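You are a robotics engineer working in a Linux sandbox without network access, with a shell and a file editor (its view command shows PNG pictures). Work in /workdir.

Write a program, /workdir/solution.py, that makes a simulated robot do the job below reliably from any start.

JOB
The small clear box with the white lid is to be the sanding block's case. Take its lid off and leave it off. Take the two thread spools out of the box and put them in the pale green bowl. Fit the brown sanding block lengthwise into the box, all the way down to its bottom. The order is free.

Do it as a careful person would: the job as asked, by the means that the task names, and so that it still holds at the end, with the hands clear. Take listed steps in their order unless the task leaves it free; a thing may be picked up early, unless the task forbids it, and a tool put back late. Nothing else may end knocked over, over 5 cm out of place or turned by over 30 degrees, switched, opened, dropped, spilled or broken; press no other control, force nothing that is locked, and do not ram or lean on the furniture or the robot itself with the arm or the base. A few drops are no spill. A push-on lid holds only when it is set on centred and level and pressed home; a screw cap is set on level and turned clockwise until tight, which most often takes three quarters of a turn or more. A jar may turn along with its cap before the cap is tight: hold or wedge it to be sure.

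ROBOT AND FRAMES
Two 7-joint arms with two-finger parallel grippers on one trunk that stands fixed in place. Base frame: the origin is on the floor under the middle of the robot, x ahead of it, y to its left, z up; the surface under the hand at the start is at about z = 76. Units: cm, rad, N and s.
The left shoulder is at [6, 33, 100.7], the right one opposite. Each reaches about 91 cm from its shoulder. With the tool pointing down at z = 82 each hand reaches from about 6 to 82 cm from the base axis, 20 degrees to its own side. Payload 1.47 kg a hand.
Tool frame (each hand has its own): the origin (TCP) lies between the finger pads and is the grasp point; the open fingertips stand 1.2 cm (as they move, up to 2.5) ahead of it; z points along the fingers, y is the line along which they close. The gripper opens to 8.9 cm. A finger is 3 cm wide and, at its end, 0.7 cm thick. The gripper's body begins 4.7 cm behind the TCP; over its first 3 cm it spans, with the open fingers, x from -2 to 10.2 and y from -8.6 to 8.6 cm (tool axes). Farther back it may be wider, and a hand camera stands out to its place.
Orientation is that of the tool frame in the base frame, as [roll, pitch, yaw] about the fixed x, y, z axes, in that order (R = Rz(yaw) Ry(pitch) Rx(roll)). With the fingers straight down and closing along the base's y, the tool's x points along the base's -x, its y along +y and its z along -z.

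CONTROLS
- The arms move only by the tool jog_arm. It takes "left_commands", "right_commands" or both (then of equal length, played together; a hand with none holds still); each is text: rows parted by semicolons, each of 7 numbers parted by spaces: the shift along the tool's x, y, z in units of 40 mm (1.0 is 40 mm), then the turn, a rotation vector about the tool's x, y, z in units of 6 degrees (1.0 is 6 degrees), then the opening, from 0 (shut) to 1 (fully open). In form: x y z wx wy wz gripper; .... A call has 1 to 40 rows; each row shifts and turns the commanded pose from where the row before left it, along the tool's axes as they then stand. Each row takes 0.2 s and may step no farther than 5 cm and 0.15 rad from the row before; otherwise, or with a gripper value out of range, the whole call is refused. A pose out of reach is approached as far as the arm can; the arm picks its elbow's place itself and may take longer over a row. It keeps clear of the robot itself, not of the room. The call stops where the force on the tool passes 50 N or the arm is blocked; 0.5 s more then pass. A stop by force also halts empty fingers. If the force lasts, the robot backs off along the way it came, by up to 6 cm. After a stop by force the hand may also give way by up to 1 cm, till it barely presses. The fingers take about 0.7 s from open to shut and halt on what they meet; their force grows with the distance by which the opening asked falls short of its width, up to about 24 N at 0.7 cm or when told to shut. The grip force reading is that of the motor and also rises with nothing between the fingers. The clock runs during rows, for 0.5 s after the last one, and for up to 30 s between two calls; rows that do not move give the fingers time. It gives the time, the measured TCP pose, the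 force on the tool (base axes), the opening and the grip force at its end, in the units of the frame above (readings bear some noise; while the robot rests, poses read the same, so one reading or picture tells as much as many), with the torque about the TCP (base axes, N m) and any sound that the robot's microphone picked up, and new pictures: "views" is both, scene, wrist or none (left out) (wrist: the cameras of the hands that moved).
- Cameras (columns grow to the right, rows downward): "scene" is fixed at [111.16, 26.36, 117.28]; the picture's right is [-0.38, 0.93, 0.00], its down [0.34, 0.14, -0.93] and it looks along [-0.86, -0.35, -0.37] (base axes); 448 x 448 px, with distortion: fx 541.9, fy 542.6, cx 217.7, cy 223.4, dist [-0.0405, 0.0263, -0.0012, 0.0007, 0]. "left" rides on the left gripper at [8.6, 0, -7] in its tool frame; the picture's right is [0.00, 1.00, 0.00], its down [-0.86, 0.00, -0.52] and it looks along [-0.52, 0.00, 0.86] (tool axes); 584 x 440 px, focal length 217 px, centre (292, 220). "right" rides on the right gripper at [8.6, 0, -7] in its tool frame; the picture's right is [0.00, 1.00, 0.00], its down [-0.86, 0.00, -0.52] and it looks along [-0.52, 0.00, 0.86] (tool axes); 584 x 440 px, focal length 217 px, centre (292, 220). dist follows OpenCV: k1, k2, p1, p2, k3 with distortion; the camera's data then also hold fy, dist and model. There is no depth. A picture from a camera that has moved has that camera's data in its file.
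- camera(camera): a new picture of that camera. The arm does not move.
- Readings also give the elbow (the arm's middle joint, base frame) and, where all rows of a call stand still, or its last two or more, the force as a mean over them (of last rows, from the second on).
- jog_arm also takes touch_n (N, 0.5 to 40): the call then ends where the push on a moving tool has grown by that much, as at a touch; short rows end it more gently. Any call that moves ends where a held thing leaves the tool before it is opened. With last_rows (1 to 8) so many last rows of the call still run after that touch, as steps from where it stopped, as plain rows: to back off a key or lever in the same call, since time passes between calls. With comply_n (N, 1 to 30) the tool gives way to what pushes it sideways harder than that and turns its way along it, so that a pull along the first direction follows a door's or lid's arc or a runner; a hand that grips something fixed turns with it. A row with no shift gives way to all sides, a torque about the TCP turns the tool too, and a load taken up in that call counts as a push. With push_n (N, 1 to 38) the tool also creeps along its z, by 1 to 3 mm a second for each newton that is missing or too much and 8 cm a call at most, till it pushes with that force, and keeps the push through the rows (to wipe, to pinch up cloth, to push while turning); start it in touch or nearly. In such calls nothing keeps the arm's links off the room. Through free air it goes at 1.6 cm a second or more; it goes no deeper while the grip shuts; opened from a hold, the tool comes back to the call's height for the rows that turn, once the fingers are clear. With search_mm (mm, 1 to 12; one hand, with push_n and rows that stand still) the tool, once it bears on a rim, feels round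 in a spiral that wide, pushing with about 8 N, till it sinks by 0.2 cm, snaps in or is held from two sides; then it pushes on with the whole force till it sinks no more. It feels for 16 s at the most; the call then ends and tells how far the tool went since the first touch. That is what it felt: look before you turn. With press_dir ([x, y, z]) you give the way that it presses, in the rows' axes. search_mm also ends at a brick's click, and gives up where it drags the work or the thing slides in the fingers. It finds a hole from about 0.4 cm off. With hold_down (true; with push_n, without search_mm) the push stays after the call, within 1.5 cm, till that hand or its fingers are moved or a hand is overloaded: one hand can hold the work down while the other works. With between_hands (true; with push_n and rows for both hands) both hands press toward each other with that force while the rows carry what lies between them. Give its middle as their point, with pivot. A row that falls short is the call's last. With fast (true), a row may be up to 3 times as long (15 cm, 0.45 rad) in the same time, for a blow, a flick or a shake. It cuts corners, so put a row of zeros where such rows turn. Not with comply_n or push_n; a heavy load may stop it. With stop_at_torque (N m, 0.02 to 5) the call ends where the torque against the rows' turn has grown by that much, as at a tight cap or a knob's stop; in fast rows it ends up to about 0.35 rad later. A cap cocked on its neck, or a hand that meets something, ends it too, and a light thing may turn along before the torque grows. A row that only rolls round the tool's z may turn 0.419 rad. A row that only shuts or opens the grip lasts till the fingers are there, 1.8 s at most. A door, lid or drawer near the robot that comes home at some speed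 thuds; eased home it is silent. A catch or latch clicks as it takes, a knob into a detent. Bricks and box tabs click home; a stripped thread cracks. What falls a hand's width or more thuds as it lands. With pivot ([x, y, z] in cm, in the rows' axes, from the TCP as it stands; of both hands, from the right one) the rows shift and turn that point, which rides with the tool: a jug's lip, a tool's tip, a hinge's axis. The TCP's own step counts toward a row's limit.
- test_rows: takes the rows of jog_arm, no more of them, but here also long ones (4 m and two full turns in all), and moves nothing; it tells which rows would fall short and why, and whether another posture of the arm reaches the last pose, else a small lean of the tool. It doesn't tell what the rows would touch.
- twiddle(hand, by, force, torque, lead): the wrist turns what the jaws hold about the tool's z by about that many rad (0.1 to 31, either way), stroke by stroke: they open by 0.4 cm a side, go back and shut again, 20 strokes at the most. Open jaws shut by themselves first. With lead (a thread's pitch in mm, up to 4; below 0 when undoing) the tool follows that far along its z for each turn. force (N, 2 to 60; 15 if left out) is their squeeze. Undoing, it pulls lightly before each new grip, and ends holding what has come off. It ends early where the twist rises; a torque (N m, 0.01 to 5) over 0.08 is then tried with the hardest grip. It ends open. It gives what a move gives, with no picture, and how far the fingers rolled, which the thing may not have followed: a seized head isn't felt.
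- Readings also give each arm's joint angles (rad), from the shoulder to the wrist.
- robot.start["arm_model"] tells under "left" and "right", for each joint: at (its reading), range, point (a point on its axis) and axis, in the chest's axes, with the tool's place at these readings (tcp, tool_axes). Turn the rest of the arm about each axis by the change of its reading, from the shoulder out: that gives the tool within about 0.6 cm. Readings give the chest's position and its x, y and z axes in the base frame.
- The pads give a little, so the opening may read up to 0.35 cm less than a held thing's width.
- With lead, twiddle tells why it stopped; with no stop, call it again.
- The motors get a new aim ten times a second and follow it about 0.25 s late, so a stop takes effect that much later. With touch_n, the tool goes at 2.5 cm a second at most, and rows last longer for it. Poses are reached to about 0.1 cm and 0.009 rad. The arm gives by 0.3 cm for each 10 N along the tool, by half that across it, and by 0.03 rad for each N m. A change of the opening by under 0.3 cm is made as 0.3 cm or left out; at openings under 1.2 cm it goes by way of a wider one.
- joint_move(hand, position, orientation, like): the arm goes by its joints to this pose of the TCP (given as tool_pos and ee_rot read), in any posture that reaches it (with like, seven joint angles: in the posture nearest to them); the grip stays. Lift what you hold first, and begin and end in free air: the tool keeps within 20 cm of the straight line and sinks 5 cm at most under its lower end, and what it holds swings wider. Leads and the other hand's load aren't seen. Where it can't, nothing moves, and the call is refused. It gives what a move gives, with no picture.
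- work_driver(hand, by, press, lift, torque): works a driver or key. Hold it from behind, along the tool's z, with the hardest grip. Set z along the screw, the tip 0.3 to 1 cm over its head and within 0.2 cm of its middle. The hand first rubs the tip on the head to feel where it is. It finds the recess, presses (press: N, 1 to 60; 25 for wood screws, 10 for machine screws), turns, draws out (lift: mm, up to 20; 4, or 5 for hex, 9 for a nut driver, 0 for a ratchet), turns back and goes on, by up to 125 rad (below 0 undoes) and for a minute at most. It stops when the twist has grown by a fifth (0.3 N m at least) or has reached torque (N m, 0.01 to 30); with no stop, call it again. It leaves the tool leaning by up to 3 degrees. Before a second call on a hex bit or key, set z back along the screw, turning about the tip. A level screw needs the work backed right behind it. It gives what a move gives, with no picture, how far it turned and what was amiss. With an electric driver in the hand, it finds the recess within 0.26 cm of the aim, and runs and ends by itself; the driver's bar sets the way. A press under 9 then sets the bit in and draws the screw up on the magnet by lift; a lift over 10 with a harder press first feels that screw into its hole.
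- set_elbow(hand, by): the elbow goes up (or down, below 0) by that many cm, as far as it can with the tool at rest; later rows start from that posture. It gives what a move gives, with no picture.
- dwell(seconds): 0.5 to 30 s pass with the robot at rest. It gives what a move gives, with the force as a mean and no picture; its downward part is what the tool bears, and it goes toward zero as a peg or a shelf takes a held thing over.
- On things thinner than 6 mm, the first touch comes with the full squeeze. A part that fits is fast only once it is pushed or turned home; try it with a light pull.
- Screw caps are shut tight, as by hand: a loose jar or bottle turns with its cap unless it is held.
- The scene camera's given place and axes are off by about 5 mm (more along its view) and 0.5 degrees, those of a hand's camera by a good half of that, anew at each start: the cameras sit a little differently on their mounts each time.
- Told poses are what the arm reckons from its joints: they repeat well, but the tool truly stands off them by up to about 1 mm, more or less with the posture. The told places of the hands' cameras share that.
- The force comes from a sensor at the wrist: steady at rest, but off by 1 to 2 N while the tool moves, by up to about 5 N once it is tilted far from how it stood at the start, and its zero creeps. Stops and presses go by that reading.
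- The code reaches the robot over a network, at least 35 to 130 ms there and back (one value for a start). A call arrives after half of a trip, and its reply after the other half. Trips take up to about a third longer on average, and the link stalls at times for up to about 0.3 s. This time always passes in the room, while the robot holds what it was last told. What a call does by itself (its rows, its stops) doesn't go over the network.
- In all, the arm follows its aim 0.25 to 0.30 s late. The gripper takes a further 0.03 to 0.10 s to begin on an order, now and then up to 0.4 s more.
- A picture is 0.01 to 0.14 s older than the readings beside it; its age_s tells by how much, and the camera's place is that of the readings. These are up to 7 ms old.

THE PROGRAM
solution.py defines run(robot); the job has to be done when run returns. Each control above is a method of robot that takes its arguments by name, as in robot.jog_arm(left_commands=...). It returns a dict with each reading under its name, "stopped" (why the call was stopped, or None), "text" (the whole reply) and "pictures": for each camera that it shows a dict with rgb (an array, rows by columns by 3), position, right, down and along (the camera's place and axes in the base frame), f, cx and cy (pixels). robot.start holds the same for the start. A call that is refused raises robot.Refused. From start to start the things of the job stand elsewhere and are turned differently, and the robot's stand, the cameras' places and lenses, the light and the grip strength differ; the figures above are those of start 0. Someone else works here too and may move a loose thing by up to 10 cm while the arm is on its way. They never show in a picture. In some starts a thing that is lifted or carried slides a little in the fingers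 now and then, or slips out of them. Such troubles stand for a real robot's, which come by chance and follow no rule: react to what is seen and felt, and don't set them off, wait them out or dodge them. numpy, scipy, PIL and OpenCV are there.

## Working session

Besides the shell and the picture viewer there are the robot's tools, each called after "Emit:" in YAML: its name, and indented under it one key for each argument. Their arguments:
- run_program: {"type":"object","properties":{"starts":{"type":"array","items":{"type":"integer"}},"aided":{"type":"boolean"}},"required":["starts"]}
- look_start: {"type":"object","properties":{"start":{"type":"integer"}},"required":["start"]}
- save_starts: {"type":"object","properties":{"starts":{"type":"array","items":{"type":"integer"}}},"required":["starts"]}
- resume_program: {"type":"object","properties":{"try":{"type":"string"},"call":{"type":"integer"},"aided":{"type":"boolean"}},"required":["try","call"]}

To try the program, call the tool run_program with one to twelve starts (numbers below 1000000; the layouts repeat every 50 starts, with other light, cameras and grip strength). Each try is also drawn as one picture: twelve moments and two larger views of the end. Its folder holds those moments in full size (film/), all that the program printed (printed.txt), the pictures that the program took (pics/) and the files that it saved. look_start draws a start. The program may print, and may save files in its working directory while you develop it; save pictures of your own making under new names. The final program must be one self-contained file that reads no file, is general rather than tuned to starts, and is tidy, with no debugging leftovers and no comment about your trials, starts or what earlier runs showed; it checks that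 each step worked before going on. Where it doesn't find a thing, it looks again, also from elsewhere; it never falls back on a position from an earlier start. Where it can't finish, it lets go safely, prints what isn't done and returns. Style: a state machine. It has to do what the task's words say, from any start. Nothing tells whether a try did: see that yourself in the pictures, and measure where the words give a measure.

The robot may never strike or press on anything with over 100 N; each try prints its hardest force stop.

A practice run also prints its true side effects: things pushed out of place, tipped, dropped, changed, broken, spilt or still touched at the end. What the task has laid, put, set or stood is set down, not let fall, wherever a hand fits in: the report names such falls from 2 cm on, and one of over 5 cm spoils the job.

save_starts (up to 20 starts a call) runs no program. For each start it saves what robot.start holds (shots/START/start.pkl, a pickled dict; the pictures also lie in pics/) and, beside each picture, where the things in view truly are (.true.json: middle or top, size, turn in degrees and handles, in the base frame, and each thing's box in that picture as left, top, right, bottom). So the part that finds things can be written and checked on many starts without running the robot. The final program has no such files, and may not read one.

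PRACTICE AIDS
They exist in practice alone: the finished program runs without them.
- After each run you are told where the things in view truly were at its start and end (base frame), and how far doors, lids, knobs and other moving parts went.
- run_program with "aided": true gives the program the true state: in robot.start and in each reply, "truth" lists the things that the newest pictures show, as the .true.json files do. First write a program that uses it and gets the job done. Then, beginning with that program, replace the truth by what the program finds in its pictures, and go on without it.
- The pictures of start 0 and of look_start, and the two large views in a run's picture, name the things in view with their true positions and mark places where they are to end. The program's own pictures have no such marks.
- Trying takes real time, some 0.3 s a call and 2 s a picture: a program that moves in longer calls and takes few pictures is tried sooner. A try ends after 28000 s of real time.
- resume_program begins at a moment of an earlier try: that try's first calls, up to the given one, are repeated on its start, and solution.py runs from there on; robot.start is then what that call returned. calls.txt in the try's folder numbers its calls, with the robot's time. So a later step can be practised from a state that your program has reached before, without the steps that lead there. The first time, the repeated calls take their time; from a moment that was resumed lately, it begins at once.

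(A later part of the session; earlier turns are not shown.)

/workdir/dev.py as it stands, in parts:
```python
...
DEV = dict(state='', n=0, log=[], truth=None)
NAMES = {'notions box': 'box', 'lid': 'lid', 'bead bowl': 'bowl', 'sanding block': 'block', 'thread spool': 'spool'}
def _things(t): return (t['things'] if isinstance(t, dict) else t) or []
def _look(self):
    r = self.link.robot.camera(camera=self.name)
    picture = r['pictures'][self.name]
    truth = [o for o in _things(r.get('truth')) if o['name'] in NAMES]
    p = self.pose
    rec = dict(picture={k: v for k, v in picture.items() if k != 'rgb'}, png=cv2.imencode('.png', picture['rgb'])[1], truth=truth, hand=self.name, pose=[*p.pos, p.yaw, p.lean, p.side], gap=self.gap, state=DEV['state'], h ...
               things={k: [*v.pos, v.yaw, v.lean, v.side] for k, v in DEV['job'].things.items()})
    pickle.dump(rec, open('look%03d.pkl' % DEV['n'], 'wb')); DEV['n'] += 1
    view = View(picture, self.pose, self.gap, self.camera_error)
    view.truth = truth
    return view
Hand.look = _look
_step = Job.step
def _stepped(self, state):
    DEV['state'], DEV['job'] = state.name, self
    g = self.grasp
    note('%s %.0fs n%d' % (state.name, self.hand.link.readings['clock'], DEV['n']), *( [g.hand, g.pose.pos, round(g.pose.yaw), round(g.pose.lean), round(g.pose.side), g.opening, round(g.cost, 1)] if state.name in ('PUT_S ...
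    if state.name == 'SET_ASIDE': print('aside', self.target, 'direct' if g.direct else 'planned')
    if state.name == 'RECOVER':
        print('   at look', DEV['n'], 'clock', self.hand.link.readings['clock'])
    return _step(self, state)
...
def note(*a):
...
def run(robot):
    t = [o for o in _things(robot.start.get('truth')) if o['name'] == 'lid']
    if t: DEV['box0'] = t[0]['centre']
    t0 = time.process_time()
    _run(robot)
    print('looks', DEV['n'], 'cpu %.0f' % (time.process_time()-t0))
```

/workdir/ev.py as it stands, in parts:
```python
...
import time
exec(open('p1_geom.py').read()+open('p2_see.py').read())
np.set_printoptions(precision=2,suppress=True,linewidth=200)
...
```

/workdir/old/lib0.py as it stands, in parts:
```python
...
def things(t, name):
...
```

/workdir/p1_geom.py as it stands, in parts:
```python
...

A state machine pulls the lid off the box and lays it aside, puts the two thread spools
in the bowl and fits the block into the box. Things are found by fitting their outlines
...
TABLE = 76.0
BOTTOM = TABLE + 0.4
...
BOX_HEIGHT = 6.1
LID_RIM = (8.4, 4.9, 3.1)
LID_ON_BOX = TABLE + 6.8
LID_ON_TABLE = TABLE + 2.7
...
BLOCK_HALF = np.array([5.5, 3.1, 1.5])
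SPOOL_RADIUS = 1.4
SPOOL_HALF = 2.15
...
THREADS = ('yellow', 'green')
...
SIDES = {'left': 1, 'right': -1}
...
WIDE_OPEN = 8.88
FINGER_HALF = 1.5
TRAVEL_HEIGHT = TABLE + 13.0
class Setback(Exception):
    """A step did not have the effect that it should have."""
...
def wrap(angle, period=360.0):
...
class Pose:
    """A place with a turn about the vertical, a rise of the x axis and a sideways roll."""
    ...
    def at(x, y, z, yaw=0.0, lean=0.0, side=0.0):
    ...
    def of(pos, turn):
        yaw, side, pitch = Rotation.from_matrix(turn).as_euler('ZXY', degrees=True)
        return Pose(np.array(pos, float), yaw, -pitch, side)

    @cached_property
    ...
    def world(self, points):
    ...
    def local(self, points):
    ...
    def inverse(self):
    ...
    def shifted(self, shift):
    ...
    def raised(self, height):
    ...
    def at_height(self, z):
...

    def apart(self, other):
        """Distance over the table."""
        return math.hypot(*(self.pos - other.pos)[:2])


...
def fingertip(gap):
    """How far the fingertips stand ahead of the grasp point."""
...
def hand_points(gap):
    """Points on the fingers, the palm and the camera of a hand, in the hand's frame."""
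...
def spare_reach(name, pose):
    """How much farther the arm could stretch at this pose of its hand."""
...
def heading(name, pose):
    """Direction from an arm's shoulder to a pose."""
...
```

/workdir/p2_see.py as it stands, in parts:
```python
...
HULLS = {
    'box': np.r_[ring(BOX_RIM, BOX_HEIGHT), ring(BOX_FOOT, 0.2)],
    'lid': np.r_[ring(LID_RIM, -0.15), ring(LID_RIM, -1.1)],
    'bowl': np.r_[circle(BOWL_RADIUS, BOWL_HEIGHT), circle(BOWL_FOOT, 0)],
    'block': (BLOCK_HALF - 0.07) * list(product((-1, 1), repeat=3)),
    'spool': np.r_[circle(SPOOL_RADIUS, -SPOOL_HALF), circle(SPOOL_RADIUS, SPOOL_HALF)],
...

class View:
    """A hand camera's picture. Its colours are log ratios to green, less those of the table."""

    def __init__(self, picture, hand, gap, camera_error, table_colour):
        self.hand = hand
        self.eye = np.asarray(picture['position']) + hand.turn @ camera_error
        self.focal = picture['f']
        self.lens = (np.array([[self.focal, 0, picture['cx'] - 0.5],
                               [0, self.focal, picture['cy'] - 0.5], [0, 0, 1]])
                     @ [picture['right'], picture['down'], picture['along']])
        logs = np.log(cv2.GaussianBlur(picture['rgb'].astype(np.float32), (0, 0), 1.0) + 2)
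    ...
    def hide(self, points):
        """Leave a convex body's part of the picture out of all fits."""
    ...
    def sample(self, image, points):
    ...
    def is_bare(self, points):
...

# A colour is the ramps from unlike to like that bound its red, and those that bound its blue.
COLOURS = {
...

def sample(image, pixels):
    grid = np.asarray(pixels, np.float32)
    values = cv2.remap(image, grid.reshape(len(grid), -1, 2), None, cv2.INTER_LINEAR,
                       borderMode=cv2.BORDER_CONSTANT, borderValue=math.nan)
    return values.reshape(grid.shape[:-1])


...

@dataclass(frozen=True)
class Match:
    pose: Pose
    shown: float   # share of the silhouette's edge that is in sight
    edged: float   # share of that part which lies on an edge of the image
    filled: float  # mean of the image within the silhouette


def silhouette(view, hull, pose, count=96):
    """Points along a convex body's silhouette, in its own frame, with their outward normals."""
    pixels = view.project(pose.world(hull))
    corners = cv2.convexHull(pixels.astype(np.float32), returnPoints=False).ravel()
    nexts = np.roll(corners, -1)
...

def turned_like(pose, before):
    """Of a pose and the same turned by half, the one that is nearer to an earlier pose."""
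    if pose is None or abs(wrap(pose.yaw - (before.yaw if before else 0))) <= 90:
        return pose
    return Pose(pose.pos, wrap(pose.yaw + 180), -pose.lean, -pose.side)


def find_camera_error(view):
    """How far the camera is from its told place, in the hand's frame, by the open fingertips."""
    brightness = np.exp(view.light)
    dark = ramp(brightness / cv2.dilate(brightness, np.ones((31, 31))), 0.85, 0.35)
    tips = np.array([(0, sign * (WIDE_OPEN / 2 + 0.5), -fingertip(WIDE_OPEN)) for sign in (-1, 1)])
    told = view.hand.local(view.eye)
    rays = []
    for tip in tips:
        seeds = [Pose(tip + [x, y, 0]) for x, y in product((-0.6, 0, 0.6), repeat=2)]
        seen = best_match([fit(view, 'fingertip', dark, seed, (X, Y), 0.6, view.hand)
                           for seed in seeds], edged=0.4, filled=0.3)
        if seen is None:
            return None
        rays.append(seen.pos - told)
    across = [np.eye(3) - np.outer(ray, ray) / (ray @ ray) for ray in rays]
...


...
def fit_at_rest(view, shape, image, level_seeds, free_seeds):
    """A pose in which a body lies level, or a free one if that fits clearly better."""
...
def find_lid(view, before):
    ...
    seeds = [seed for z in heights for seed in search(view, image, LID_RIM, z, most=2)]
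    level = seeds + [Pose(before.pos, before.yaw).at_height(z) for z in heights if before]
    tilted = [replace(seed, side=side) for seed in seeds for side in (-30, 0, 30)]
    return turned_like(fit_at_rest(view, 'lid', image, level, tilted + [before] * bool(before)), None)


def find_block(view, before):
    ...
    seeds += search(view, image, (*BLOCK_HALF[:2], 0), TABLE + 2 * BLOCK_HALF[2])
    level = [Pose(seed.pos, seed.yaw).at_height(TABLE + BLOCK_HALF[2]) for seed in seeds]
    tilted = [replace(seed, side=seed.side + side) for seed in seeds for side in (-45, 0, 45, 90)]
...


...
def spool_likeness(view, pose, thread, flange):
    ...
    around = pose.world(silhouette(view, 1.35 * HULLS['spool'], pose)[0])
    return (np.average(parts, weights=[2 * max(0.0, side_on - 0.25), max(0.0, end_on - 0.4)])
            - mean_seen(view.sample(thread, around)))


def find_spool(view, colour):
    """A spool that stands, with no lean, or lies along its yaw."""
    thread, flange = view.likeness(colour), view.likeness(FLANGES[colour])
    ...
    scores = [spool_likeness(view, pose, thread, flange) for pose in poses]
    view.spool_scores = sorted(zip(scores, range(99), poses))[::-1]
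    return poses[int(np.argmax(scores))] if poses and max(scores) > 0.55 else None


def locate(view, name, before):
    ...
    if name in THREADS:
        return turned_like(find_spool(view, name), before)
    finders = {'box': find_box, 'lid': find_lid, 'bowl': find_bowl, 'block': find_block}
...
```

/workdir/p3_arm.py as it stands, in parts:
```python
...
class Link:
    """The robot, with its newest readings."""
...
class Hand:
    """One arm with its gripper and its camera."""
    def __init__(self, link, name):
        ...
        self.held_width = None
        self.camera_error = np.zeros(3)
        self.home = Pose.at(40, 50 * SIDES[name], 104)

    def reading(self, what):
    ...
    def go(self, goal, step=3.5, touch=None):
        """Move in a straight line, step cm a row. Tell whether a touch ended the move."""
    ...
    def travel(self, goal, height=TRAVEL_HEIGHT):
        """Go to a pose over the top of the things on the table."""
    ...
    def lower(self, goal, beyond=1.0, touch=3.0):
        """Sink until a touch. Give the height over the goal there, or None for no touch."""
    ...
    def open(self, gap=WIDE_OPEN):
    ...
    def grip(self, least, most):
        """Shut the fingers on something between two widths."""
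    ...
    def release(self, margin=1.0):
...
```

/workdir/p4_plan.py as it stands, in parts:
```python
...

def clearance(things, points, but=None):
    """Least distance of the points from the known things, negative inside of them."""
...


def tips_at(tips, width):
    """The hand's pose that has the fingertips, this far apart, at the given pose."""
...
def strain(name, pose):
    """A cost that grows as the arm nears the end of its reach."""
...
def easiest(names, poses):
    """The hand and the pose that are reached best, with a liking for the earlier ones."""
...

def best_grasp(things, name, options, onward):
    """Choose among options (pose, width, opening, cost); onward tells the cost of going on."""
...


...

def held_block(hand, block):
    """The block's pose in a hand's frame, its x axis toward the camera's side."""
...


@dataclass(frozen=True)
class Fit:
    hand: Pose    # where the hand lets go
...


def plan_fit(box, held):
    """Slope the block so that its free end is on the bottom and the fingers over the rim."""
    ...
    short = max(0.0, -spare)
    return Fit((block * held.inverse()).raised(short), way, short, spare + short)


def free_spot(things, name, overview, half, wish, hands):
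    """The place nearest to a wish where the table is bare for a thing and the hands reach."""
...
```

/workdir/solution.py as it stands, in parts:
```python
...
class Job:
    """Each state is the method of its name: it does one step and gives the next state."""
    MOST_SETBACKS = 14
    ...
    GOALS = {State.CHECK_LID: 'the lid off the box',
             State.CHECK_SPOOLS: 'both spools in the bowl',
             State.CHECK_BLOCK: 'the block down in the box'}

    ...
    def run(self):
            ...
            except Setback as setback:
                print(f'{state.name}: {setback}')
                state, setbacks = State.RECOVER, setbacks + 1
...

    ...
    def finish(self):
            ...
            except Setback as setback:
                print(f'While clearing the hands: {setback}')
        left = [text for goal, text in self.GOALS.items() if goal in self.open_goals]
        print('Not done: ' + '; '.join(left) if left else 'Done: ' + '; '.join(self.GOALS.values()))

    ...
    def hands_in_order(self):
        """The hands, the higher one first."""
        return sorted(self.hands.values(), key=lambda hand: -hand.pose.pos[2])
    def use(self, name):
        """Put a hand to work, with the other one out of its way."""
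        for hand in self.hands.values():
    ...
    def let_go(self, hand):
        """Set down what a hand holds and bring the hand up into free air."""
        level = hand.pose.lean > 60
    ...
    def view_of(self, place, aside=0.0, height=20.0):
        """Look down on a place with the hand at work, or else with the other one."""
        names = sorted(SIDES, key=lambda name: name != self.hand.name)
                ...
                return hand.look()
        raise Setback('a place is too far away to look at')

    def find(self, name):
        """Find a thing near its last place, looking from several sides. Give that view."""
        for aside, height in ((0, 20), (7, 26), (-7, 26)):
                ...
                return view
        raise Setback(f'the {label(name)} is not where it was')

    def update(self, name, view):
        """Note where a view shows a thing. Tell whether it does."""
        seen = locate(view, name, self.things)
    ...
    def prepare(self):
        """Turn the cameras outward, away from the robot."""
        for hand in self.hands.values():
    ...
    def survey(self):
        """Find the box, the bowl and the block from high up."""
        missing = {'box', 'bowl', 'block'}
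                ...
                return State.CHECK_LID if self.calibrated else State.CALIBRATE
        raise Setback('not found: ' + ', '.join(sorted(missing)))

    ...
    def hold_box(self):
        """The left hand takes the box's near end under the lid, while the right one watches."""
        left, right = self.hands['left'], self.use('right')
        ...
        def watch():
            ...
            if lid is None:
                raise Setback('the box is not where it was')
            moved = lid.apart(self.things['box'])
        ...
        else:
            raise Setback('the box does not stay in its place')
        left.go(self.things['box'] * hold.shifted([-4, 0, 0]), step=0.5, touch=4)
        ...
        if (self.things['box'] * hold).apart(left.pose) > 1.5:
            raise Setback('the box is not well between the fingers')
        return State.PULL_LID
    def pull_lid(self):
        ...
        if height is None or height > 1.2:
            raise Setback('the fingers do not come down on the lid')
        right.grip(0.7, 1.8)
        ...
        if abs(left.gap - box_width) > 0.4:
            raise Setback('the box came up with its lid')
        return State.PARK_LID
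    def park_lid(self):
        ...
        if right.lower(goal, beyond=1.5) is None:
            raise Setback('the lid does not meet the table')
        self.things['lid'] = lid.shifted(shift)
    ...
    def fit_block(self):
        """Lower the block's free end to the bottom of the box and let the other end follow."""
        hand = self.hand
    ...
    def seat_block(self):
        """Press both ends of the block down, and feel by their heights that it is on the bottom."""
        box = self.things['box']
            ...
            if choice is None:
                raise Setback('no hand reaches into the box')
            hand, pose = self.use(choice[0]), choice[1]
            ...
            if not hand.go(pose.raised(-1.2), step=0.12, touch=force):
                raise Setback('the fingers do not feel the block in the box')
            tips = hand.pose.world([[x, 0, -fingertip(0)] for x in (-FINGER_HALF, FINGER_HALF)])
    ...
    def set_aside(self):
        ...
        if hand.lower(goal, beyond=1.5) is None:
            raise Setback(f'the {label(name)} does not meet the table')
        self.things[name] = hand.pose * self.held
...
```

View /workdir/v/a.png

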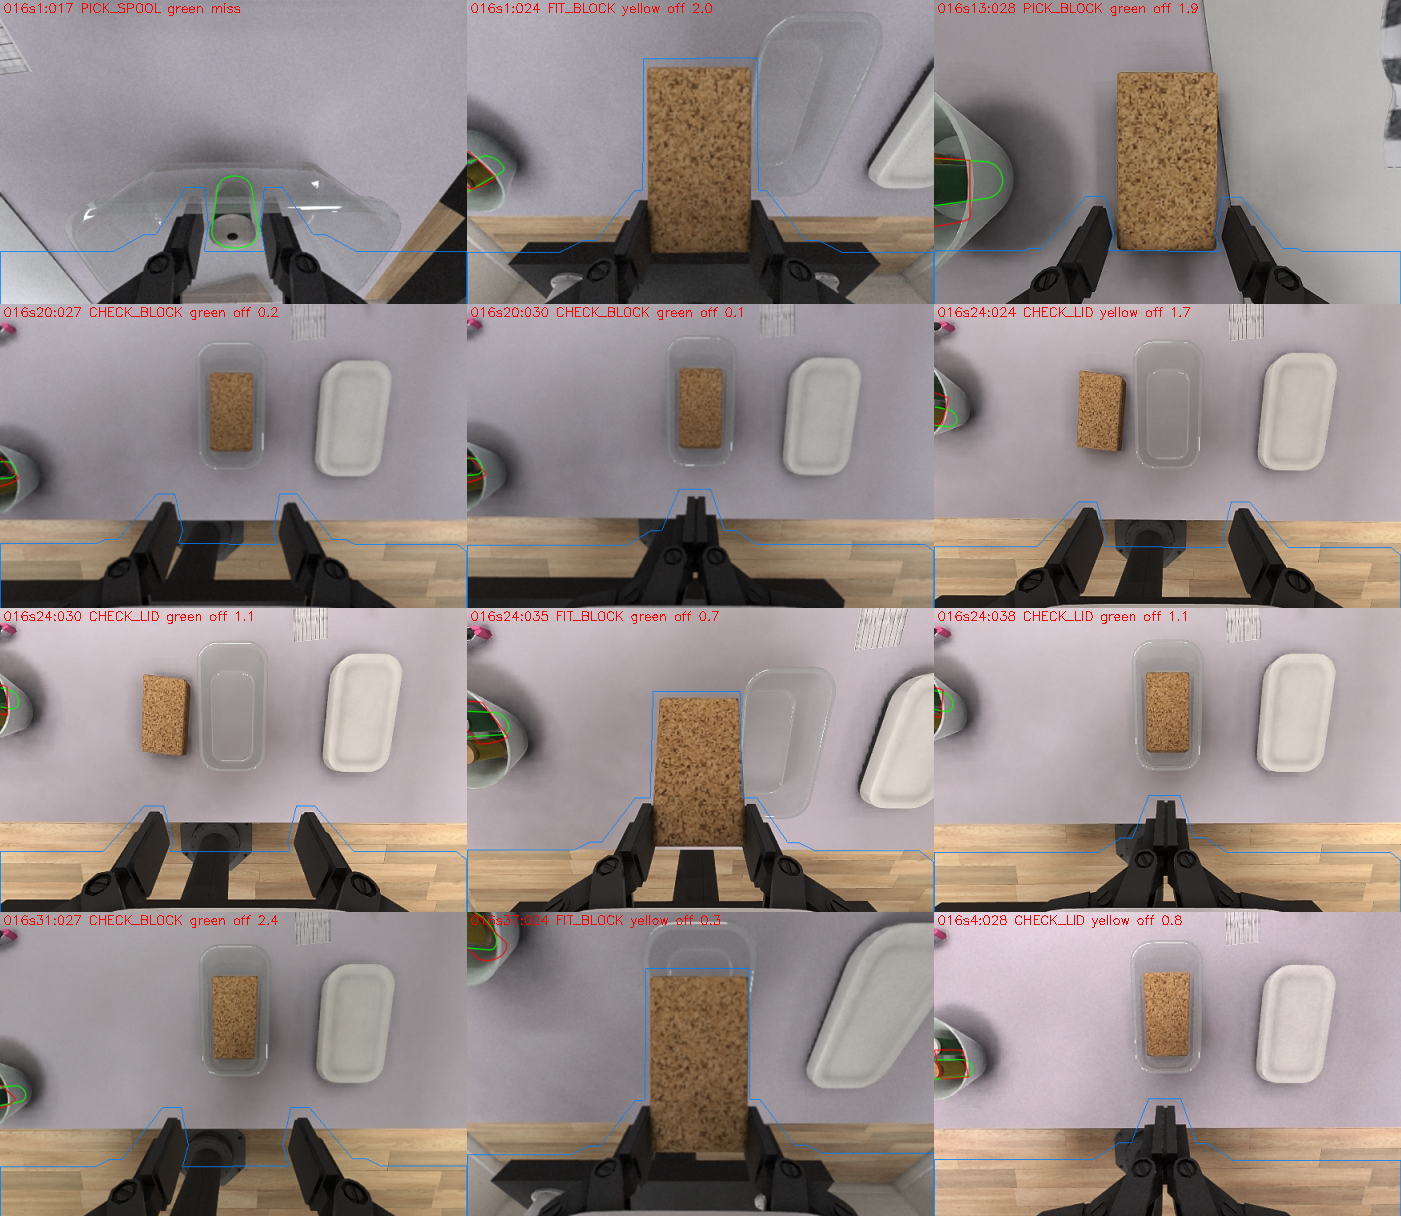

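```bash
cd /workdir && python - <<'E'
s=open('p2_see.py').read()
s=s.replace("weights=[2 * max(0.0, side_on - 0.25), max(0.0, end_on - 0.4)]","weights=[max(0.0, side_on - 0.25), 3 * max(0.0, end_on - 0.4)]").replace("max(scores) > 0.55","max(scores) > 0.5")
s=s.replace("    view.spool_scores = sorted(zip(scores, range(99), poses))[::-1]\n","")
a=s.index("def turned_like");b=s.index("def find_camera_error")
s=s[:a]+'''def turned_like(pose, before):
    """Among the half turns of a pose about its own axes, the one nearest to an earlier pose."""
    if pose is None:
        return None
    turns = [pose.turn * signs for signs in ((1, 1, 1), (1, -1, -1), (-1, 1, -1), (-1, -1, 1))]
    like = np.eye(3) if before is None else before.turn
    return Pose.of(pose.pos, max(turns, key=lambda turn: (turn * like).sum() + 9 * turn[2, 2]))


'''+s[b:]
s=s.replace('''def find_spool(view, colour):
    """A spool that stands, with no lean, or lies along its yaw."""''','''def find_spool(view, before, colour):
    """A spool that stands, with no lean, or lies along its yaw."""''')
s=s.replace('''    return poses[int(np.argmax(scores))] if poses and max(scores) > 0.5 else None
''','''    if not poses or max(scores) < 0.5:
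        return None
    spool, yaw = poses[int(np.argmax(scores))], before.yaw if before else 0.0
    return replace(spool, yaw=yaw + wrap(spool.yaw - yaw, 180)) if spool.lean else spool
''')
s=s.replace("return turned_like(find_spool(view, name), before)","return find_spool(view, before, name)")
s=s.replace('''    level = seeds + [Pose(before.pos, before.yaw).at_height(z) for z in heights if before]
    tilted = [replace(seed, side=side) for seed in seeds for side in (-30, 0, 30)]
    return turned_like(fit_at_rest(view, 'lid', image, level, tilted + [before] * bool(before)), None)
''','''    seeds += [before.levelled(z) for z in heights if before]
    tilted = [replace(seed, side=side) for seed in seeds for side in (-30, 0, 30)]
    return turned_like(fit_at_rest(view, 'lid', image, seeds, tilted), None)
''')
s=s.replace("level = [Pose(seed.pos, seed.yaw).at_height(TABLE + BLOCK_HALF[2]) for seed in seeds]","level = [seed.levelled(TABLE + BLOCK_HALF[2]) for seed in seeds]")
# colours before the class
a=s.index("# A colour is the ramps");b=s.index("def sample(image")
col=s[a:b];s=s[:a]+s[b:]
s=s.replace("\n\nclass View:","\n"+col+"class View:")
open('p2_see.py','w').write(s)

g=open('p1_geom.py').read()
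g=g.replace('''        yaw, side, pitch = Rotation.from_matrix(turn).as_euler('ZXY', degrees=True)
        return Pose(np.array(pos, float), yaw, -pitch, side)
''','''        yaw = math.degrees(math.atan2(-turn[0, 1], turn[1, 1]))
        tilt = Pose.at(0, 0, 0, -yaw).turn @ turn
        lean, side = np.degrees(np.arctan2([-tilt[0, 2], tilt[2, 1]], [tilt[0, 0], tilt[1, 1]]))
        return Pose(np.array(pos, float), yaw, lean, side)
''')
g=g.replace('''    def apart(self, other):
        """Distance over the table."""
        return math.hypot(*(self.pos - other.pos)[:2])
''','''    def levelled(self, z):
        return Pose(self.pos, self.yaw).at_height(z)

    @property
    def tilt(self):
        return math.degrees(math.acos(np.clip(self.turn[2, 2], -1, 1)))

    def apart(self, other):
        """Distance over the table."""
        return math.hypot(*(self.pos - other.pos)[:2])

    def is_near(self, other, distance=1.0, angle=9.0):
        between = Rotation.from_matrix(self.turn.T @ other.turn).magnitude()
        return np.linalg.norm(self.pos - other.pos) < distance and math.degrees(between) < angle
''')
open('p1_geom.py','w').write(g)

a=open('p3_arm.py').read()
a=a.replace("        self.camera_error = np.zeros(3)\n","        self.camera_error = np.zeros(3)\n        self.table_colour = None\n")
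a=a.replace("self.gap, self.camera_error)","self.gap, self.camera_error, self.table_colour)")
open('p3_arm.py','w').write(a)

p=open('p4_plan.py').read()
a=p.index("@dataclass(frozen=True)\nclass Grasp");b=p.index("def clearance")
p=p[:a]+'''@dataclass(frozen=True)
class Grasp:
    pose: Pose
    rest: Pose           # the hand's tilt with which the thing can be set down on the table
    width: float
    opening: float
    cost: float
    hand: str = ''
    direct: bool = True  # whether the same hand can take the thing on to its goal


'''+p[b:]
a=p.index("def best_grasp");b=p.index("def held_block")
p=p[:a]+'''def crowding(room):
    """A cost for having little room, or less than none."""
    return 4 * max(0.0, 1 - room) + 25 * max(0.0, -room)


def best_grasp(things, name, options, onward):
    """Choose a hand and one of the grasps; onward tells the cost of going on with them."""
    grasps = []
    for option in options:
        pose = replace(option.pose, yaw=wrap(option.pose.yaw))
        hands = [hand for hand in SIDES if strain(hand, pose) < math.inf]
        points = pose.world(hand_points(option.opening))
        if not hands or pose.tilt > 55 or points[:, 2].min() < TABLE + 0.2:
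            continue
        room = clearance(things, points, but=name)
        cost = option.cost + crowding(room) + (pose.yaw / 90) ** 2
        for hand in hands if room > -0.8 else []:
            further = onward(hand, pose)
            grasps.append(replace(option, pose=pose, hand=hand, direct=further < math.inf,
                                  cost=cost + strain(hand, pose) + min(further, 15)))
    if not grasps:
        raise Setback(f'no hand can get at the {label(name)}')
    return min(grasps, key=lambda grasp: grasp.cost)


def label(name):
    return f'{name} spool' if name in THREADS else name


def hull(name):
    return HULLS['spool' if name in THREADS else name]


def underside(name, pose):
    """The height of a thing's lowest point."""
    return pose.world(hull(name))[:, 2].min()


def standing_on(spot, name, tilt, held):
    """The pose of a hand, of a given tilt, that has its held thing stand on a spot."""
    thing = tilt * held
    return tilt.shifted(np.subtract(spot, [*thing.pos[:2], underside(name, thing)]))


def spool_grasp(things, name):
    spool = things[name]
    options = []

    def offer(tips, width, play, cost):
        options.append(Grasp(tips_at(tips, width), replace(tips, yaw=0), width, width + play, cost))

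    if spool.lean == 0:
        for turn, lean in product(range(-90, 91, 15), (0, 10, 20)):
            offer(Pose(spool.pos, things['box'].yaw + turn, lean), 2 * SPOOL_RADIUS, 1.3, lean / 20)
    else:
        for turn, lean, play in product(range(0, 360, 90), (0, -15, 15, 30), (1.6, 0.8)):
            width = 2 * (SPOOL_HALF if turn % 180 else SPOOL_RADIUS)
            dip = FINGER_HALF * abs(math.sin(math.radians(lean)))
            tips = Pose(spool.pos, spool.yaw + turn, lean).raised(0.35 + dip - SPOOL_RADIUS)
            offer(tips, width, play, abs(lean) / 15 + 0.5 * width - 3 * play)

    def onward(hand, pose):
        bowl, held = things['bowl'].at_height(BOTTOM), pose.inverse() * spool
        tilts = {more: Pose(bowl.pos, heading(hand, bowl), pose.lean + more) for more in MORE_LEAN}
        return min(strain(hand, standing_on(bowl.pos, name, tilt, held)) + more / 10
                   for more, tilt in tilts.items())

    return best_grasp(things, name, options, onward)


def plan_put(things, name, grasp, held):
    """The hand's pose that sets a held spool in the bowl, with room for the other one, or None."""
    bowl = things['bowl'].at_height(BOTTOM)
    others = {other: things[other] for other in THREADS if other in things and other != name}
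    ahead = heading(grasp.hand, bowl)
    best, least = None, math.inf
    for way, radius, turn, more in product(range(-180, 180, 30), (1.7, 2.1),
                                           range(-90, 91, 30), MORE_LEAN):
        spot = Pose(bowl.pos, ahead + way).world([-radius, 0, 0])
        pose = standing_on(spot, name, Pose(spot, wrap(ahead + turn), grasp.rest.lean + more), held)
        cost = strain(grasp.hand, pose) + more / 10 + abs(turn) / 60 + abs(way) / 360 + 4 * radius
        if cost < least:
            cost += (crowding(clearance(things, pose.world(hand_points(grasp.opening)), but=name))
                     + crowding(clearance(others, (pose * held).world(hull(name) * [1, 1, 0.4]))))
        if cost < least:
            best, least = pose, cost
    return best


def block_grasp(things, name):
    block = things[name]
    on_edge = abs(block.turn[2, 1]) > abs(block.turn[2, 2])
    roll = math.copysign(90, -block.turn[2, 1]) if on_edge else 0
    frame = block * Pose.at(0, 0, 0, side=roll)
    _, half_width, half_height = BLOCK_HALF[[0, 2, 1]] if on_edge else BLOCK_HALF
    width = 2 * half_width
    options = []
    for turn, along, lean, side, play in product((0, 180), (-3.7, 0, 3.7), range(-30, 46, 15),
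                                                 (0, -10, 10, -20, 20), (1.6, 0.9)):
        dip = (FINGER_HALF * abs(math.sin(math.radians(lean)))
               + (width + play) / 2 * abs(math.sin(math.radians(side))))
        depth = min(1.9, 2.55 - dip)
        if depth > 0.9:
            tips = Pose.at(along, 0, half_height - depth, 0, lean, side)
            pose = frame * Pose.at(0, 0, 0, turn) * tips_at(tips, width)
            rest = replace(tips, side=TIPPING_ROLL) if on_edge else tips
            cost = abs(side) / 3 + (lean / 45) ** 2 - 2 * play
            options.append(Grasp(pose, rest, width, width + play, cost))

    def onward(hand, pose):
        held = held_block(pose, block)
        if abs(held.turn[2, 1]) > 0.1 or abs(held.local([0, 0, -fingertip(width)])[0]) < 2:
            return math.inf
        entry = plan_entry(things['box'], held)
        return strain(hand, entry.hand) + 2 * entry.short + (entry.hand.lean / 30) ** 2

    return best_grasp(things, name, options, onward)


'''+p[b:]
p=p.replace("class Fit:","class Entry:").replace("def plan_fit","def plan_entry").replace("return Fit(","return Entry(")
p=p.replace("@dataclass(frozen=True)\nclass Grasp","MORE_LEAN = (0, 8, 16)  # added leans that let a hand reach farther\nTIPPING_ROLL = 40       # a block on its edge tips flat when it is let go at this roll\n\n\n@dataclass(frozen=True)\nclass Grasp")
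a=p.index("def free_spot")
p=p[:a]+'''def free_spot(things, name, overview, half, cost):
    """The place of least cost where the table is bare for a thing of this half size."""
    patch = np.array(list(product(*(np.linspace(-h, h, int(2 * h) + 1) for h in half), [0])))
    spots = [Pose.at(x, y, TABLE) for x, y in product(range(36, 76, 2), range(-56, 48, 2))]
    for spot in sorted((spot for spot in spots if cost(spot) < math.inf), key=cost):
        points = spot.world(patch)
        if (overview.is_bare(points)
                and min(clearance(things, points + [0, 0, z], but=name) for z in (1, 4.8)) > 1):
            return spot
    raise Setback(f'there is no free place for the {label(name)}')


'''
open('p4_plan.py','w').write(p)
E
cat > p5_job.py <<'E'
# ----------------------------------------------------------------------- state machine

class State(Enum):
    PREPARE = auto()
    SURVEY = auto()
    CALIBRATE = auto()
    CHECK_LID = auto()
    HOLD_BOX = auto()
    PULL_LID = auto()
    PARK_LID = auto()
    CHECK_SPOOLS = auto()
    PICK_SPOOL = auto()
    PUT_SPOOL = auto()
    CHECK_BLOCK = auto()
    PICK_BLOCK = auto()
    FIT_BLOCK = auto()
    SEAT_BLOCK = auto()
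    SET_ASIDE = auto()
    RECOVER = auto()
    DONE = auto()


class Job:
    """Each state is the method of its name: it does one step and gives the next state."""
    MOST_SETBACKS = 14
    MOST_STEPS = 150
    GOALS = {State.CHECK_LID: 'the lid off the box',
             State.CHECK_SPOOLS: 'both spools in the bowl',
             State.CHECK_BLOCK: 'the block down in the box'}

    def __init__(self, robot):
        link = Link(robot)
        self.hands = {name: Hand(link, name) for name in SIDES}
        self.hand = self.hands['left']  # the hand at work
        self.things = {}                # the newest pose of each thing that has been seen
        self.overview = None            # the newest view of the whole table
        self.target = None              # name of the thing in work
        self.grasp = None
        self.held = None                # pose of the held thing in the hand's frame
        self.low_end = 1
        self.calibrated = False
        self.opened = False
        self.seated = False
        self.open_goals = set(self.GOALS)

    def run(self):
        state, setbacks = State.PREPARE, 0
        for _ in range(self.MOST_STEPS):
            try:
                state = self.step(state)
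            except Setback as setback:
                print(f'{state.name}: {setback}')
                state, setbacks = State.RECOVER, setbacks + 1
            if state is State.DONE or setbacks > self.MOST_SETBACKS:
                break
        self.finish()

    def step(self, state):
        return getattr(self, state.name.lower())()

    def finish(self):
        for hand in self.hands_in_order():
            try:
                self.let_go(hand)
                hand.travel(hand.home)
            except Setback as setback:
                print(f'While clearing the hands: {setback}')
        left = [text for goal, text in self.GOALS.items() if goal in self.open_goals]
        print('Not done: ' + '; '.join(left) if left else 'Done: ' + '; '.join(self.GOALS.values()))

    # Helpers of the states.

    def hands_in_order(self):
        """The hands, the higher one first."""
        return sorted(self.hands.values(), key=lambda hand: -hand.pose.pos[2])

    def use(self, name):
        """Put a hand to work, with the other one out of its way."""
        for hand in self.hands.values():
            if hand.name != name and hand.pose.apart(hand.home) > 2:
                hand.travel(hand.home)
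        self.hand = self.hands[name]
        return self.hand

    def let_go(self, hand):
        """Set down what a hand holds and bring the hand up into free air."""
        level = hand.pose.lean > 60 and hand.pose.pos[2] < TABLE + 8
        if hand.held_width is not None and not level:
            hand.go(hand.pose.at_height(TABLE + 2), step=0.3, touch=3)
        if hand.opening == 0:
            hand.release()
        if level:
            hand.go(hand.pose.shifted(Pose.at(0, 0, 0, hand.pose.yaw).world([-6, 0, 1])), step=1)
        if hand.pose.pos[2] < TRAVEL_HEIGHT:
            hand.go(hand.pose.at_height(TRAVEL_HEIGHT), step=1.5)

    def look(self):
        """A view of the hand at work, without the thing that it holds."""
        view = self.hand.look()
        if self.hand.held_width is not None:
            if self.target == 'block' and self.grasp.direct:
                self.held = find_held_block(view, self.held) or self.held
            margin = 1.08 if self.target == 'block' else 1.3
            view.hide((view.hand * self.held).world(margin * hull(self.target)))
        return view

    def view_of(self, place, aside=0.0, height=20.0):
        """Look down on a place with the hand at work, or else with the other one."""
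        names = sorted(SIDES, key=lambda name: name != self.hand.name)
        for back, name in product((11, 17, 23, 32), names):
            pose = Pose.at(place.pos[0] - back, place.pos[1] + aside, TABLE + height, lean=back + 11)
            if spare_reach(name, pose) > 1:
                self.use(name).travel(pose)
                return self.look()
        raise Setback('a place is too far away to look at')

    def update(self, name, view):
        """Note where a view shows a thing. Tell whether it does."""
        seen = locate(view, name, self.things.get(name))
        if seen is not None:
            self.things[name] = seen
            if name == 'lid' and not self.opened:
                self.things['box'] = seen.levelled(TABLE)
        return seen is not None

    def find(self, name):
        """Find a thing near its last place, looking from several sides. Give that view."""
        for aside, height in ((0, 20), (7, 28), (-7, 28)):
            view = self.view_of(self.things[name], aside, height)
            if self.update(name, view):
                return view
        del self.things[name]
        raise Setback(f'the {label(name)} is not where it was')

    def stays(self, name):
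        """Look whether a thing is still in its place, and note where it is."""
        hand, before = self.hand, self.things[name]
        if self.update(name, self.look()):
            return self.things[name].is_near(before)
        self.find(name)
        self.use(hand.name)
        return False

    def in_bowl(self, name):
        return name in self.things and self.things[name].apart(self.things['bowl']) < 4.4

    def lid_is_on(self):
        return self.things['lid'].is_near(self.things['box'].at_height(LID_ON_BOX), 1.5, 12)

    def pick(self, plan):
        """Take the target and lift it, following it if it moves while the hand comes near."""
        name = self.target
        for _ in range(6):
            grasp = plan(self.things, name)
            on_thing = self.things[name].inverse() * grasp.pose
            hand = self.use(grasp.hand)
            hand.opening = grasp.opening
            hover = max(TABLE + 10.5, grasp.pose.pos[2] + 4)
            hand.travel(grasp.pose.at_height(hover), height=hover + 2.5)
            if not self.stays(name):
                continue
            goal = self.things[name] * on_thing
            hand.go(goal.at_height(hover))
            if not hand.go(goal, step=0.5, touch=4) or hand.pose.pos[2] < goal.pos[2] + 0.6:
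                break
            hand.go(hand.pose.at_height(hover), step=1.5)
        else:
            raise Setback(f'the fingers do not get round the {label(name)}')
        hand.grip(grasp.width - 0.7, grasp.width + 0.7)
        self.grasp, self.held = grasp, hand.pose.inverse() * self.things[name]
        rise = TABLE + BOX_HEIGHT + 1.5 - underside(name, self.things[name])
        hand.go(hand.pose.raised(max(2.0, rise)), step=1.5)

    def press(self, end, force):
        """Press on one end of the block in the box. Give that end's height over the bottom."""
        box = self.things['box']
        spot = box.world([3.2 * end, 0, BOTTOM - TABLE + 2 * BLOCK_HALF[2]])
        poses = [tips_at(Pose(spot, box.yaw, lean), 0) for lean in (0, 15, 30)]
        choice = easiest(sorted(SIDES, key=lambda name: name != self.hand.name), poses)
        if choice is None:
            raise Setback('no hand reaches into the box')
        hand, pose = self.use(choice[0]), choice[1]
        hand.open(0.0)
        hand.travel(pose.raised(6.5), height=pose.pos[2] + 6.5)
        hand.go(pose.raised(2), step=0.4, touch=4)
        if not hand.go(pose.raised(-1.2), step=0.12, touch=force):
            raise Setback('the fingers do not feel the block in the box')
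        height = hand.pose.world(hand_points(0.0))[:, 2].min() - spot[2]
        hand.go(pose.raised(6.5), step=1.5)
        return height

    # The states.

    def prepare(self):
        """Turn the cameras outward, away from the robot."""
        for hand in self.hands.values():
            hand.go(hand.home)
        return State.SURVEY

    def survey(self):
        """Find the box, the bowl and the block from high up."""
        places = (('left', 41, 6), ('left', 52, 18), ('right', 46, -12), ('left', 32, 25))
        for index, (name, x, y) in enumerate(places):
            hand = self.use(name)
            hand.opening = WIDE_OPEN
            hand.travel(Pose.at(x, y, TABLE + 34, lean=30))
            view = self.look()
            self.overview = self.overview if index else view
            for thing in ('bowl', 'block', 'box' if self.opened else 'lid'):
                self.update(thing, view)
            missing = [thing for thing in ('box', 'bowl', 'block') if thing not in self.things]
            if not missing:
                return State.CHECK_LID if self.calibrated else State.CALIBRATE
        raise Setback('not found: ' + ', '.join(missing))

    def calibrate(self):
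        """Learn how each camera sits and sees colours, from the open fingers against the table."""
        for hand in self.hands.values():
            for back, out in ((3, 38), (0, 31), (6, 45)):
                x, y = self.things['box'].pos[0] - back, out * SIDES[hand.name]
                hand.travel(Pose.at(min(x, 66), y, TABLE + 16, lean=28))
                view = hand.look()
                error = find_camera_error(view)
                if error is not None:
                    hand.camera_error, hand.table_colour = error, view.table_colour
                    break
        self.calibrated = True
        return State.CHECK_LID

    def check_lid(self):
        """See whether the lid is on the box, rests against it or is clear of it."""
        self.open_goals.add(State.CHECK_LID)
        view = self.view_of(self.things['box']) if self.opened else self.find('lid')
        if self.update('lid', view):
            lid = self.things['lid']
            if self.lid_is_on():
                return State.HOLD_BOX
            self.opened = True
            if lid.world(hull('lid'))[:, 2].max() > LID_ON_TABLE + 1.5:
                return State.PULL_LID
        if not self.update('box', view):
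            view = self.find('box')
        for name in THREADS:
            if not self.in_bowl(name) and not self.update(name, view):
                self.things.pop(name, None)
        self.open_goals.remove(State.CHECK_LID)
        return State.CHECK_SPOOLS

    def hold_box(self):
        """The left hand takes the box's near end under the lid, while the right one watches."""
        left, right = self.hands['left'], self.use('right')
        hold = Pose.at(-5.9, 0, 2.6, lean=68)
        self.opened = False

        def box_stays():
            before = self.things['box']
            if not self.update('lid', right.look()):
                raise Setback('the box is not where it was')
            return self.things['box'].is_near(before)

        right.travel(self.things['box'] * Pose.at(-2.5, -4.2, 22))
        box_stays()
        left.opening = WIDE_OPEN
        for _ in range(4):
            left.travel(self.things['box'] * hold.shifted([-7, 0, 7]))
            if box_stays():
                left.go(self.things['box'] * hold.shifted([-5.5, 0, 0.6]), step=0.5, touch=5)
                if box_stays():
                    break
        else:
            raise Setback('the box does not stay in its place')
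        left.go(self.things['box'] * hold.shifted([-4, 0, 0]), step=0.5, touch=4)
        left.go(self.things['box'] * hold, step=0.5, touch=4)
        left.grip(7.2, 8.4)
        if not box_stays():
            raise Setback('the box is not well between the fingers')
        return State.PULL_LID

    def pull_lid(self):
        """Pinch the raised rim of the lid and pull the lid up off the box."""
        left, right = self.hands['left'], self.hands['right']
        box_width = left.held_width

        def pinch():
            spots = [self.things['lid'] * Pose.at(-2.5, side * (LID_RIM[1] - 0.7), -0.35)
                     for side in (-1, 1)]
            return tips_at(spots[0] if box_width else min(spots, key=self.things['box'].apart), 3.0)

        right.opening = 3.0
        if box_width is None:
            self.use('right').travel(pinch().raised(10), height=TRAVEL_HEIGHT + 4)
            if not self.stays('lid'):
                return State.CHECK_LID
        right.go(pinch().raised(2.5), step=2)
        height = right.lower(pinch())
        if height is None or height > 1.2:
            raise Setback('the fingers do not come down on the lid')
        right.grip(0.7, 1.8)
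        self.opened = True
        self.held = pinch().inverse() * self.things['lid']
        right.go(right.pose.raised(1.5), step=0.15)
        rise = TABLE + BOX_HEIGHT + 3 - underside('lid', right.pose * self.held)
        right.go(right.pose.raised(max(0.0, rise)), step=0.7)
        if box_width and abs(left.gap - box_width) > 0.4:
            raise Setback('the box came up with its lid')
        return State.PARK_LID

    def park_lid(self):
        left, right = self.hands['left'], self.hands['right']
        wish = self.things['box'].shifted([0, -19, 0])

        def goal(spot):
            return spot.at_height(LID_ON_TABLE) * self.held.inverse()

        spot = free_spot(self.things, 'lid', self.overview, (10, 7),
                         lambda spot: wish.apart(spot) + strain('right', goal(spot)))
        right.go(goal(spot).at_height(right.pose.pos[2]), step=2.5)
        height = right.lower(goal(spot), beyond=1.5)
        self.things['lid'] = spot.at_height(LID_ON_TABLE)
        if height is None or height > 3:
            self.opened = height is None
            raise Setback('the lid does not meet the table')
        right.release(1.6)
        self.let_go(right)
        self.let_go(left)
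        self.use('left')
        return State.CHECK_LID

    def check_spools(self):
        """See which spools are in the bowl, and search for any whose place is not known."""
        self.open_goals.add(State.CHECK_SPOOLS)
        outside = [name for name in THREADS if name in self.things and not self.in_bowl(name)]
        lost = [name for name in THREADS if name not in outside]
        for name in lost:
            self.things.pop(name, None)
        view = self.find('bowl')
        bowl, box = self.things['bowl'], self.things['box']
        places = [(bowl, 8), (box, 0), (bowl, -8), (box, 12), (box, -12),
                  *((Pose.at(x, y, TABLE), 0) for y in (15, 45, -15, -45) for x in (45, 72))]
        while (lost := [name for name in lost if not self.update(name, view)]) and places:
            view = self.view_of(*places.pop(0))
        for name in THREADS:
            if name in self.things and not self.in_bowl(name):
                self.target = name
                return State.PICK_SPOOL
        if not lost:
            self.open_goals.remove(State.CHECK_SPOOLS)
        return State.CHECK_BLOCK

    def pick_spool(self):
        self.pick(spool_grasp)
        return State.PUT_SPOOL if self.grasp.direct else State.SET_ASIDE

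    def put_spool(self):
        hand, name = self.hand, self.target
        other = THREADS[1 - THREADS.index(name)]
        height = hand.pose.pos[2]
        for allowed in (1.0, 1.0, 1.8, 1.8, 3.0):
            goal = plan_put(self.things, name, self.grasp, self.held)
            if goal is None:
                break
            hand.go(goal.at_height(height))
            before = self.things['bowl']
            if self.stays('bowl'):
                goal = goal.shifted(self.things['bowl'].pos - before.pos)
                hand.go(goal.at_height(height))
                early = hand.lower(goal, beyond=1.4)
                if early is not None and early < allowed:
                    self.things[name] = hand.pose * self.held
                    hand.release(0.9)
                    self.let_go(hand)
                    return State.CHECK_SPOOLS
                hand.go(hand.pose.at_height(height), step=1.5)
            self.update(other, self.find('bowl'))
            self.use(hand.name)
        return State.SET_ASIDE

    def check_block(self):
        self.open_goals.add(State.CHECK_BLOCK)
        view = self.find('block')
        block = self.things['block']
        if block.apart(self.things['box']) < 12 and not self.update('box', view):
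            self.find('box')
        inside = self.things['box'].inverse() * block
        if (abs(inside.pos[0]) > 3 or abs(inside.pos[1]) > 1.5 or abs(inside.turn[1, 1]) < 0.96):
            self.target, self.seated = 'block', False
            return State.PICK_BLOCK
        if not self.seated:
            return State.SEAT_BLOCK
        self.open_goals.remove(State.CHECK_BLOCK)
        return State.DONE

    def pick_block(self):
        self.pick(block_grasp)
        self.held = held_block(self.hand.pose, self.hand.pose * self.held)
        return State.FIT_BLOCK if self.grasp.direct else State.SET_ASIDE

    def fit_block(self):
        """Lower the block's free end to the bottom of the box and let the other end follow."""
        hand = self.hand

        def hover(aside=0.0):
            entry = plan_entry(self.things['box'], self.held)
            shift = self.things['box'].turn @ [-0.5 * entry.way, aside, 0]
            hand.go(entry.hand.shifted(shift).raised(BOX_HEIGHT + 1 - entry.short))
            return entry

        doubted = None
        for _ in range(6):
            entry = plan_entry(self.things['box'], self.held)
            if entry.short > 2.5 or spare_reach(hand.name, entry.hand) < -1:
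                break
            hover(math.copysign(9, self.things['box'].local(hand.pose.pos)[1]))
            if not self.stays('box'):
                continue
            hover()
            box = self.things['box']
            seen = locate(self.look(), 'box', box) or doubted
            if not (seen and seen.is_near(box)):
                doubted = box
                continue
            entry = hover()
            above = hand.pose
            if hand.go(above.at_height(entry.hand.pos[2] + 0.8), step=0.4, touch=4):
                hand.go(above, step=1)
                continue
            hand.go(entry.hand.raised(0.8), step=0.3, touch=4)
            hand.lower(entry.hand, beyond=entry.spare)
            self.things['block'], self.low_end = hand.pose * self.held, entry.way
            hand.release()
            self.let_go(hand)
            return State.CHECK_BLOCK
        return State.SET_ASIDE

    def seat_block(self):
        """Press both ends of the block down, and feel by their heights that it is on the bottom."""
        for force in (18, 25):
            heights = {end: self.press(end, push)
                       for end, push in ((self.low_end, 8), (-self.low_end, force))}
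            self.low_end = min(heights, key=heights.get)
            if self.press(self.low_end, force - 10) < 0.8 and max(heights.values()) < 1.7:
                self.seated = True
                return State.CHECK_LID
        raise Setback('the block does not go down to the bottom')

    def set_aside(self):
        """Set the held thing down where it can be taken anew, if possible by either hand."""
        hand, name = self.hand, self.target
        start = hand.pose

        def goal(spot):
            return standing_on(spot.pos, name, self.grasp.rest, self.held)

        def cost(spot):
            strains = [min(strain(other, spot.raised(5)), 2) for other in SIDES]
            return start.apart(spot) + strain(hand.name, goal(spot)) + 20 * sum(strains)

        half = (6.5, 5.5) if name == 'block' else (3.5, 3.5)
        pose = goal(free_spot(self.things, name, self.overview, half, cost))
        hand.go(pose.raised(BOX_HEIGHT + 2))
        if hand.lower(pose, beyond=1.5) is None:
            raise Setback(f'the {label(name)} does not meet the table')
        self.things[name] = hand.pose * self.held
        hand.release(1.3)
        hand.go(hand.pose.shifted(3 * hand.pose.turn[:, 2]), step=0.6)
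        self.let_go(hand)
        self.find(name)
        return State.CHECK_BLOCK if name == 'block' else State.CHECK_SPOOLS

    def recover(self):
        for hand in self.hands_in_order():
            self.let_go(hand)
        return State.SURVEY


def run(robot):
    Job(robot).run()
E
python - <<'E'
d=open('/workdir/dev.py').read()
d=d.replace("view = View(picture, self.pose, self.gap, self.camera_error)","view = View(picture, self.pose, self.gap, self.camera_error, self.table_colour)")
d=d.replace("err=self.camera_error.copy(),","err=self.camera_error.copy(), col=self.table_colour,")
d=d.replace("_step = Job.step","""def fmt(p): return 'None' if p is None else '%.1f %.1f %.1f y%.0f l%.0f s%.0f' % (*p.pos, p.yaw, p.lean, p.side)
_locate = locate
def locate(view, name, before):
    p = _locate(view, name, before)
    T = [o for o in view.truth if NAMES[o['name']] == ('spool' if name in THREADS else name)]
    t = min(T, key=lambda o: (p or before or Pose(view.eye)).apart(Pose.at(*o['centre']))) if T else None
    e = p.apart(Pose.at(*t['centre'])) if p and t else 0
    line = 'see n%d %s %s: %s | %s' % (DEV['n']-1, DEV['state'], name, fmt(p), t and (t['centre'], t['yaw'], t['tilt']))
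    note(' ', line)
    if e > (1.8 if DEV['state'] == 'SURVEY' else 0.8) or (p is None and before is not None): print('!', line)
    elif p and before and p.apart(before) > 2 and DEV['state'] != 'SURVEY': print('moved %.1f' % p.apart(before), line)
    return p
_held = find_held_block
def find_held_block(view, held):
    p = _held(view, held); note('  held', fmt(held), '->', fmt(p))
    if p is None or not p.is_near(held, 0.7, 6): print('held n%d' % (DEV['n']-1), fmt(held), '->', fmt(p))
    return p
_press = Job.press
def _pressed(self, end, force):
    h = _press(self, end, force); DEV['log'].append(round(float(h), 2)); return h
Job.press = _pressed
Job.MOST_SETBACKS = 7
_step = Job.step""")
d=d.replace("'cpu %.0f' % (time.process_time()-t0))","'cpu %.0f' % (time.process_time()-t0), 'press', DEV['log'])")
d=d.replace("""    t = [o for o in _things(robot.start.get('truth')) if o['name'] == 'lid']
    if t: DEV['box0'] = t[0]['centre']
""","").replace("print('   at look', DEV['n'], 'clock', self.hand.link.readings['clock'])","print('   n%d %.0fs' % (DEV['n'], self.hand.link.readings['clock']))")
open('/workdir/dev.py','w').write(d)
E
cat > mk.sh <<'E'
#!/bin/bash
cd /workdir; cat p1_geom.py p2_see.py p3_arm.py p4_plan.py p5_job.py "$@" > solution.py; python -c "import solution"
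E
chmod +x mk.sh; ./mk.sh dev.py; cat tplan.py
```

```text
import time
from solution import *
from lay import L
for s,l in L.items():
    T=dict(box=Pose.at(*l['box'],76),bowl=Pose.at(*l['bowl'],76),block=Pose.at(*l['blk'],77.5,l['yaw']),lid=Pose.at(l['box'][0],l['box'][1]-19,78.7))
    T['yellow']=Pose.at(l['box'][0]-3,l['box'][1],78.55);T['green']=Pose.at(l['box'][0]+3,l['box'][1],78.55)
    out=[]
    for n,f in (('yellow',spool_grasp),('green',spool_grasp),('block',block_grasp)):
        t=time.time();g=f(T,n);p=g.pose
        o='%s y%.0f l%.0f s%.0f o%.1f %s c%.1f room%.1f'%(g.hand[0],p.yaw,p.lean,p.side,g.opening,'' if g.direct else 'RELAY',g.cost,clearance(T,p.world(hand_points(g.opening)),n))
        if n=='block':
            F=plan_fit(T['box'],held_block(p,T['block']));o+=' way%d lean%.0f short%.1f reach%.1f/%.1f t%.2f'%(F.way,F.hand.lean,F.short,spare_reach(g.hand,p),spare_reach(g.hand,F.hand),time.time()-t)
        else: del T[n]
        out.append(o)
    print(s,' | '.join(out[1:]))
```

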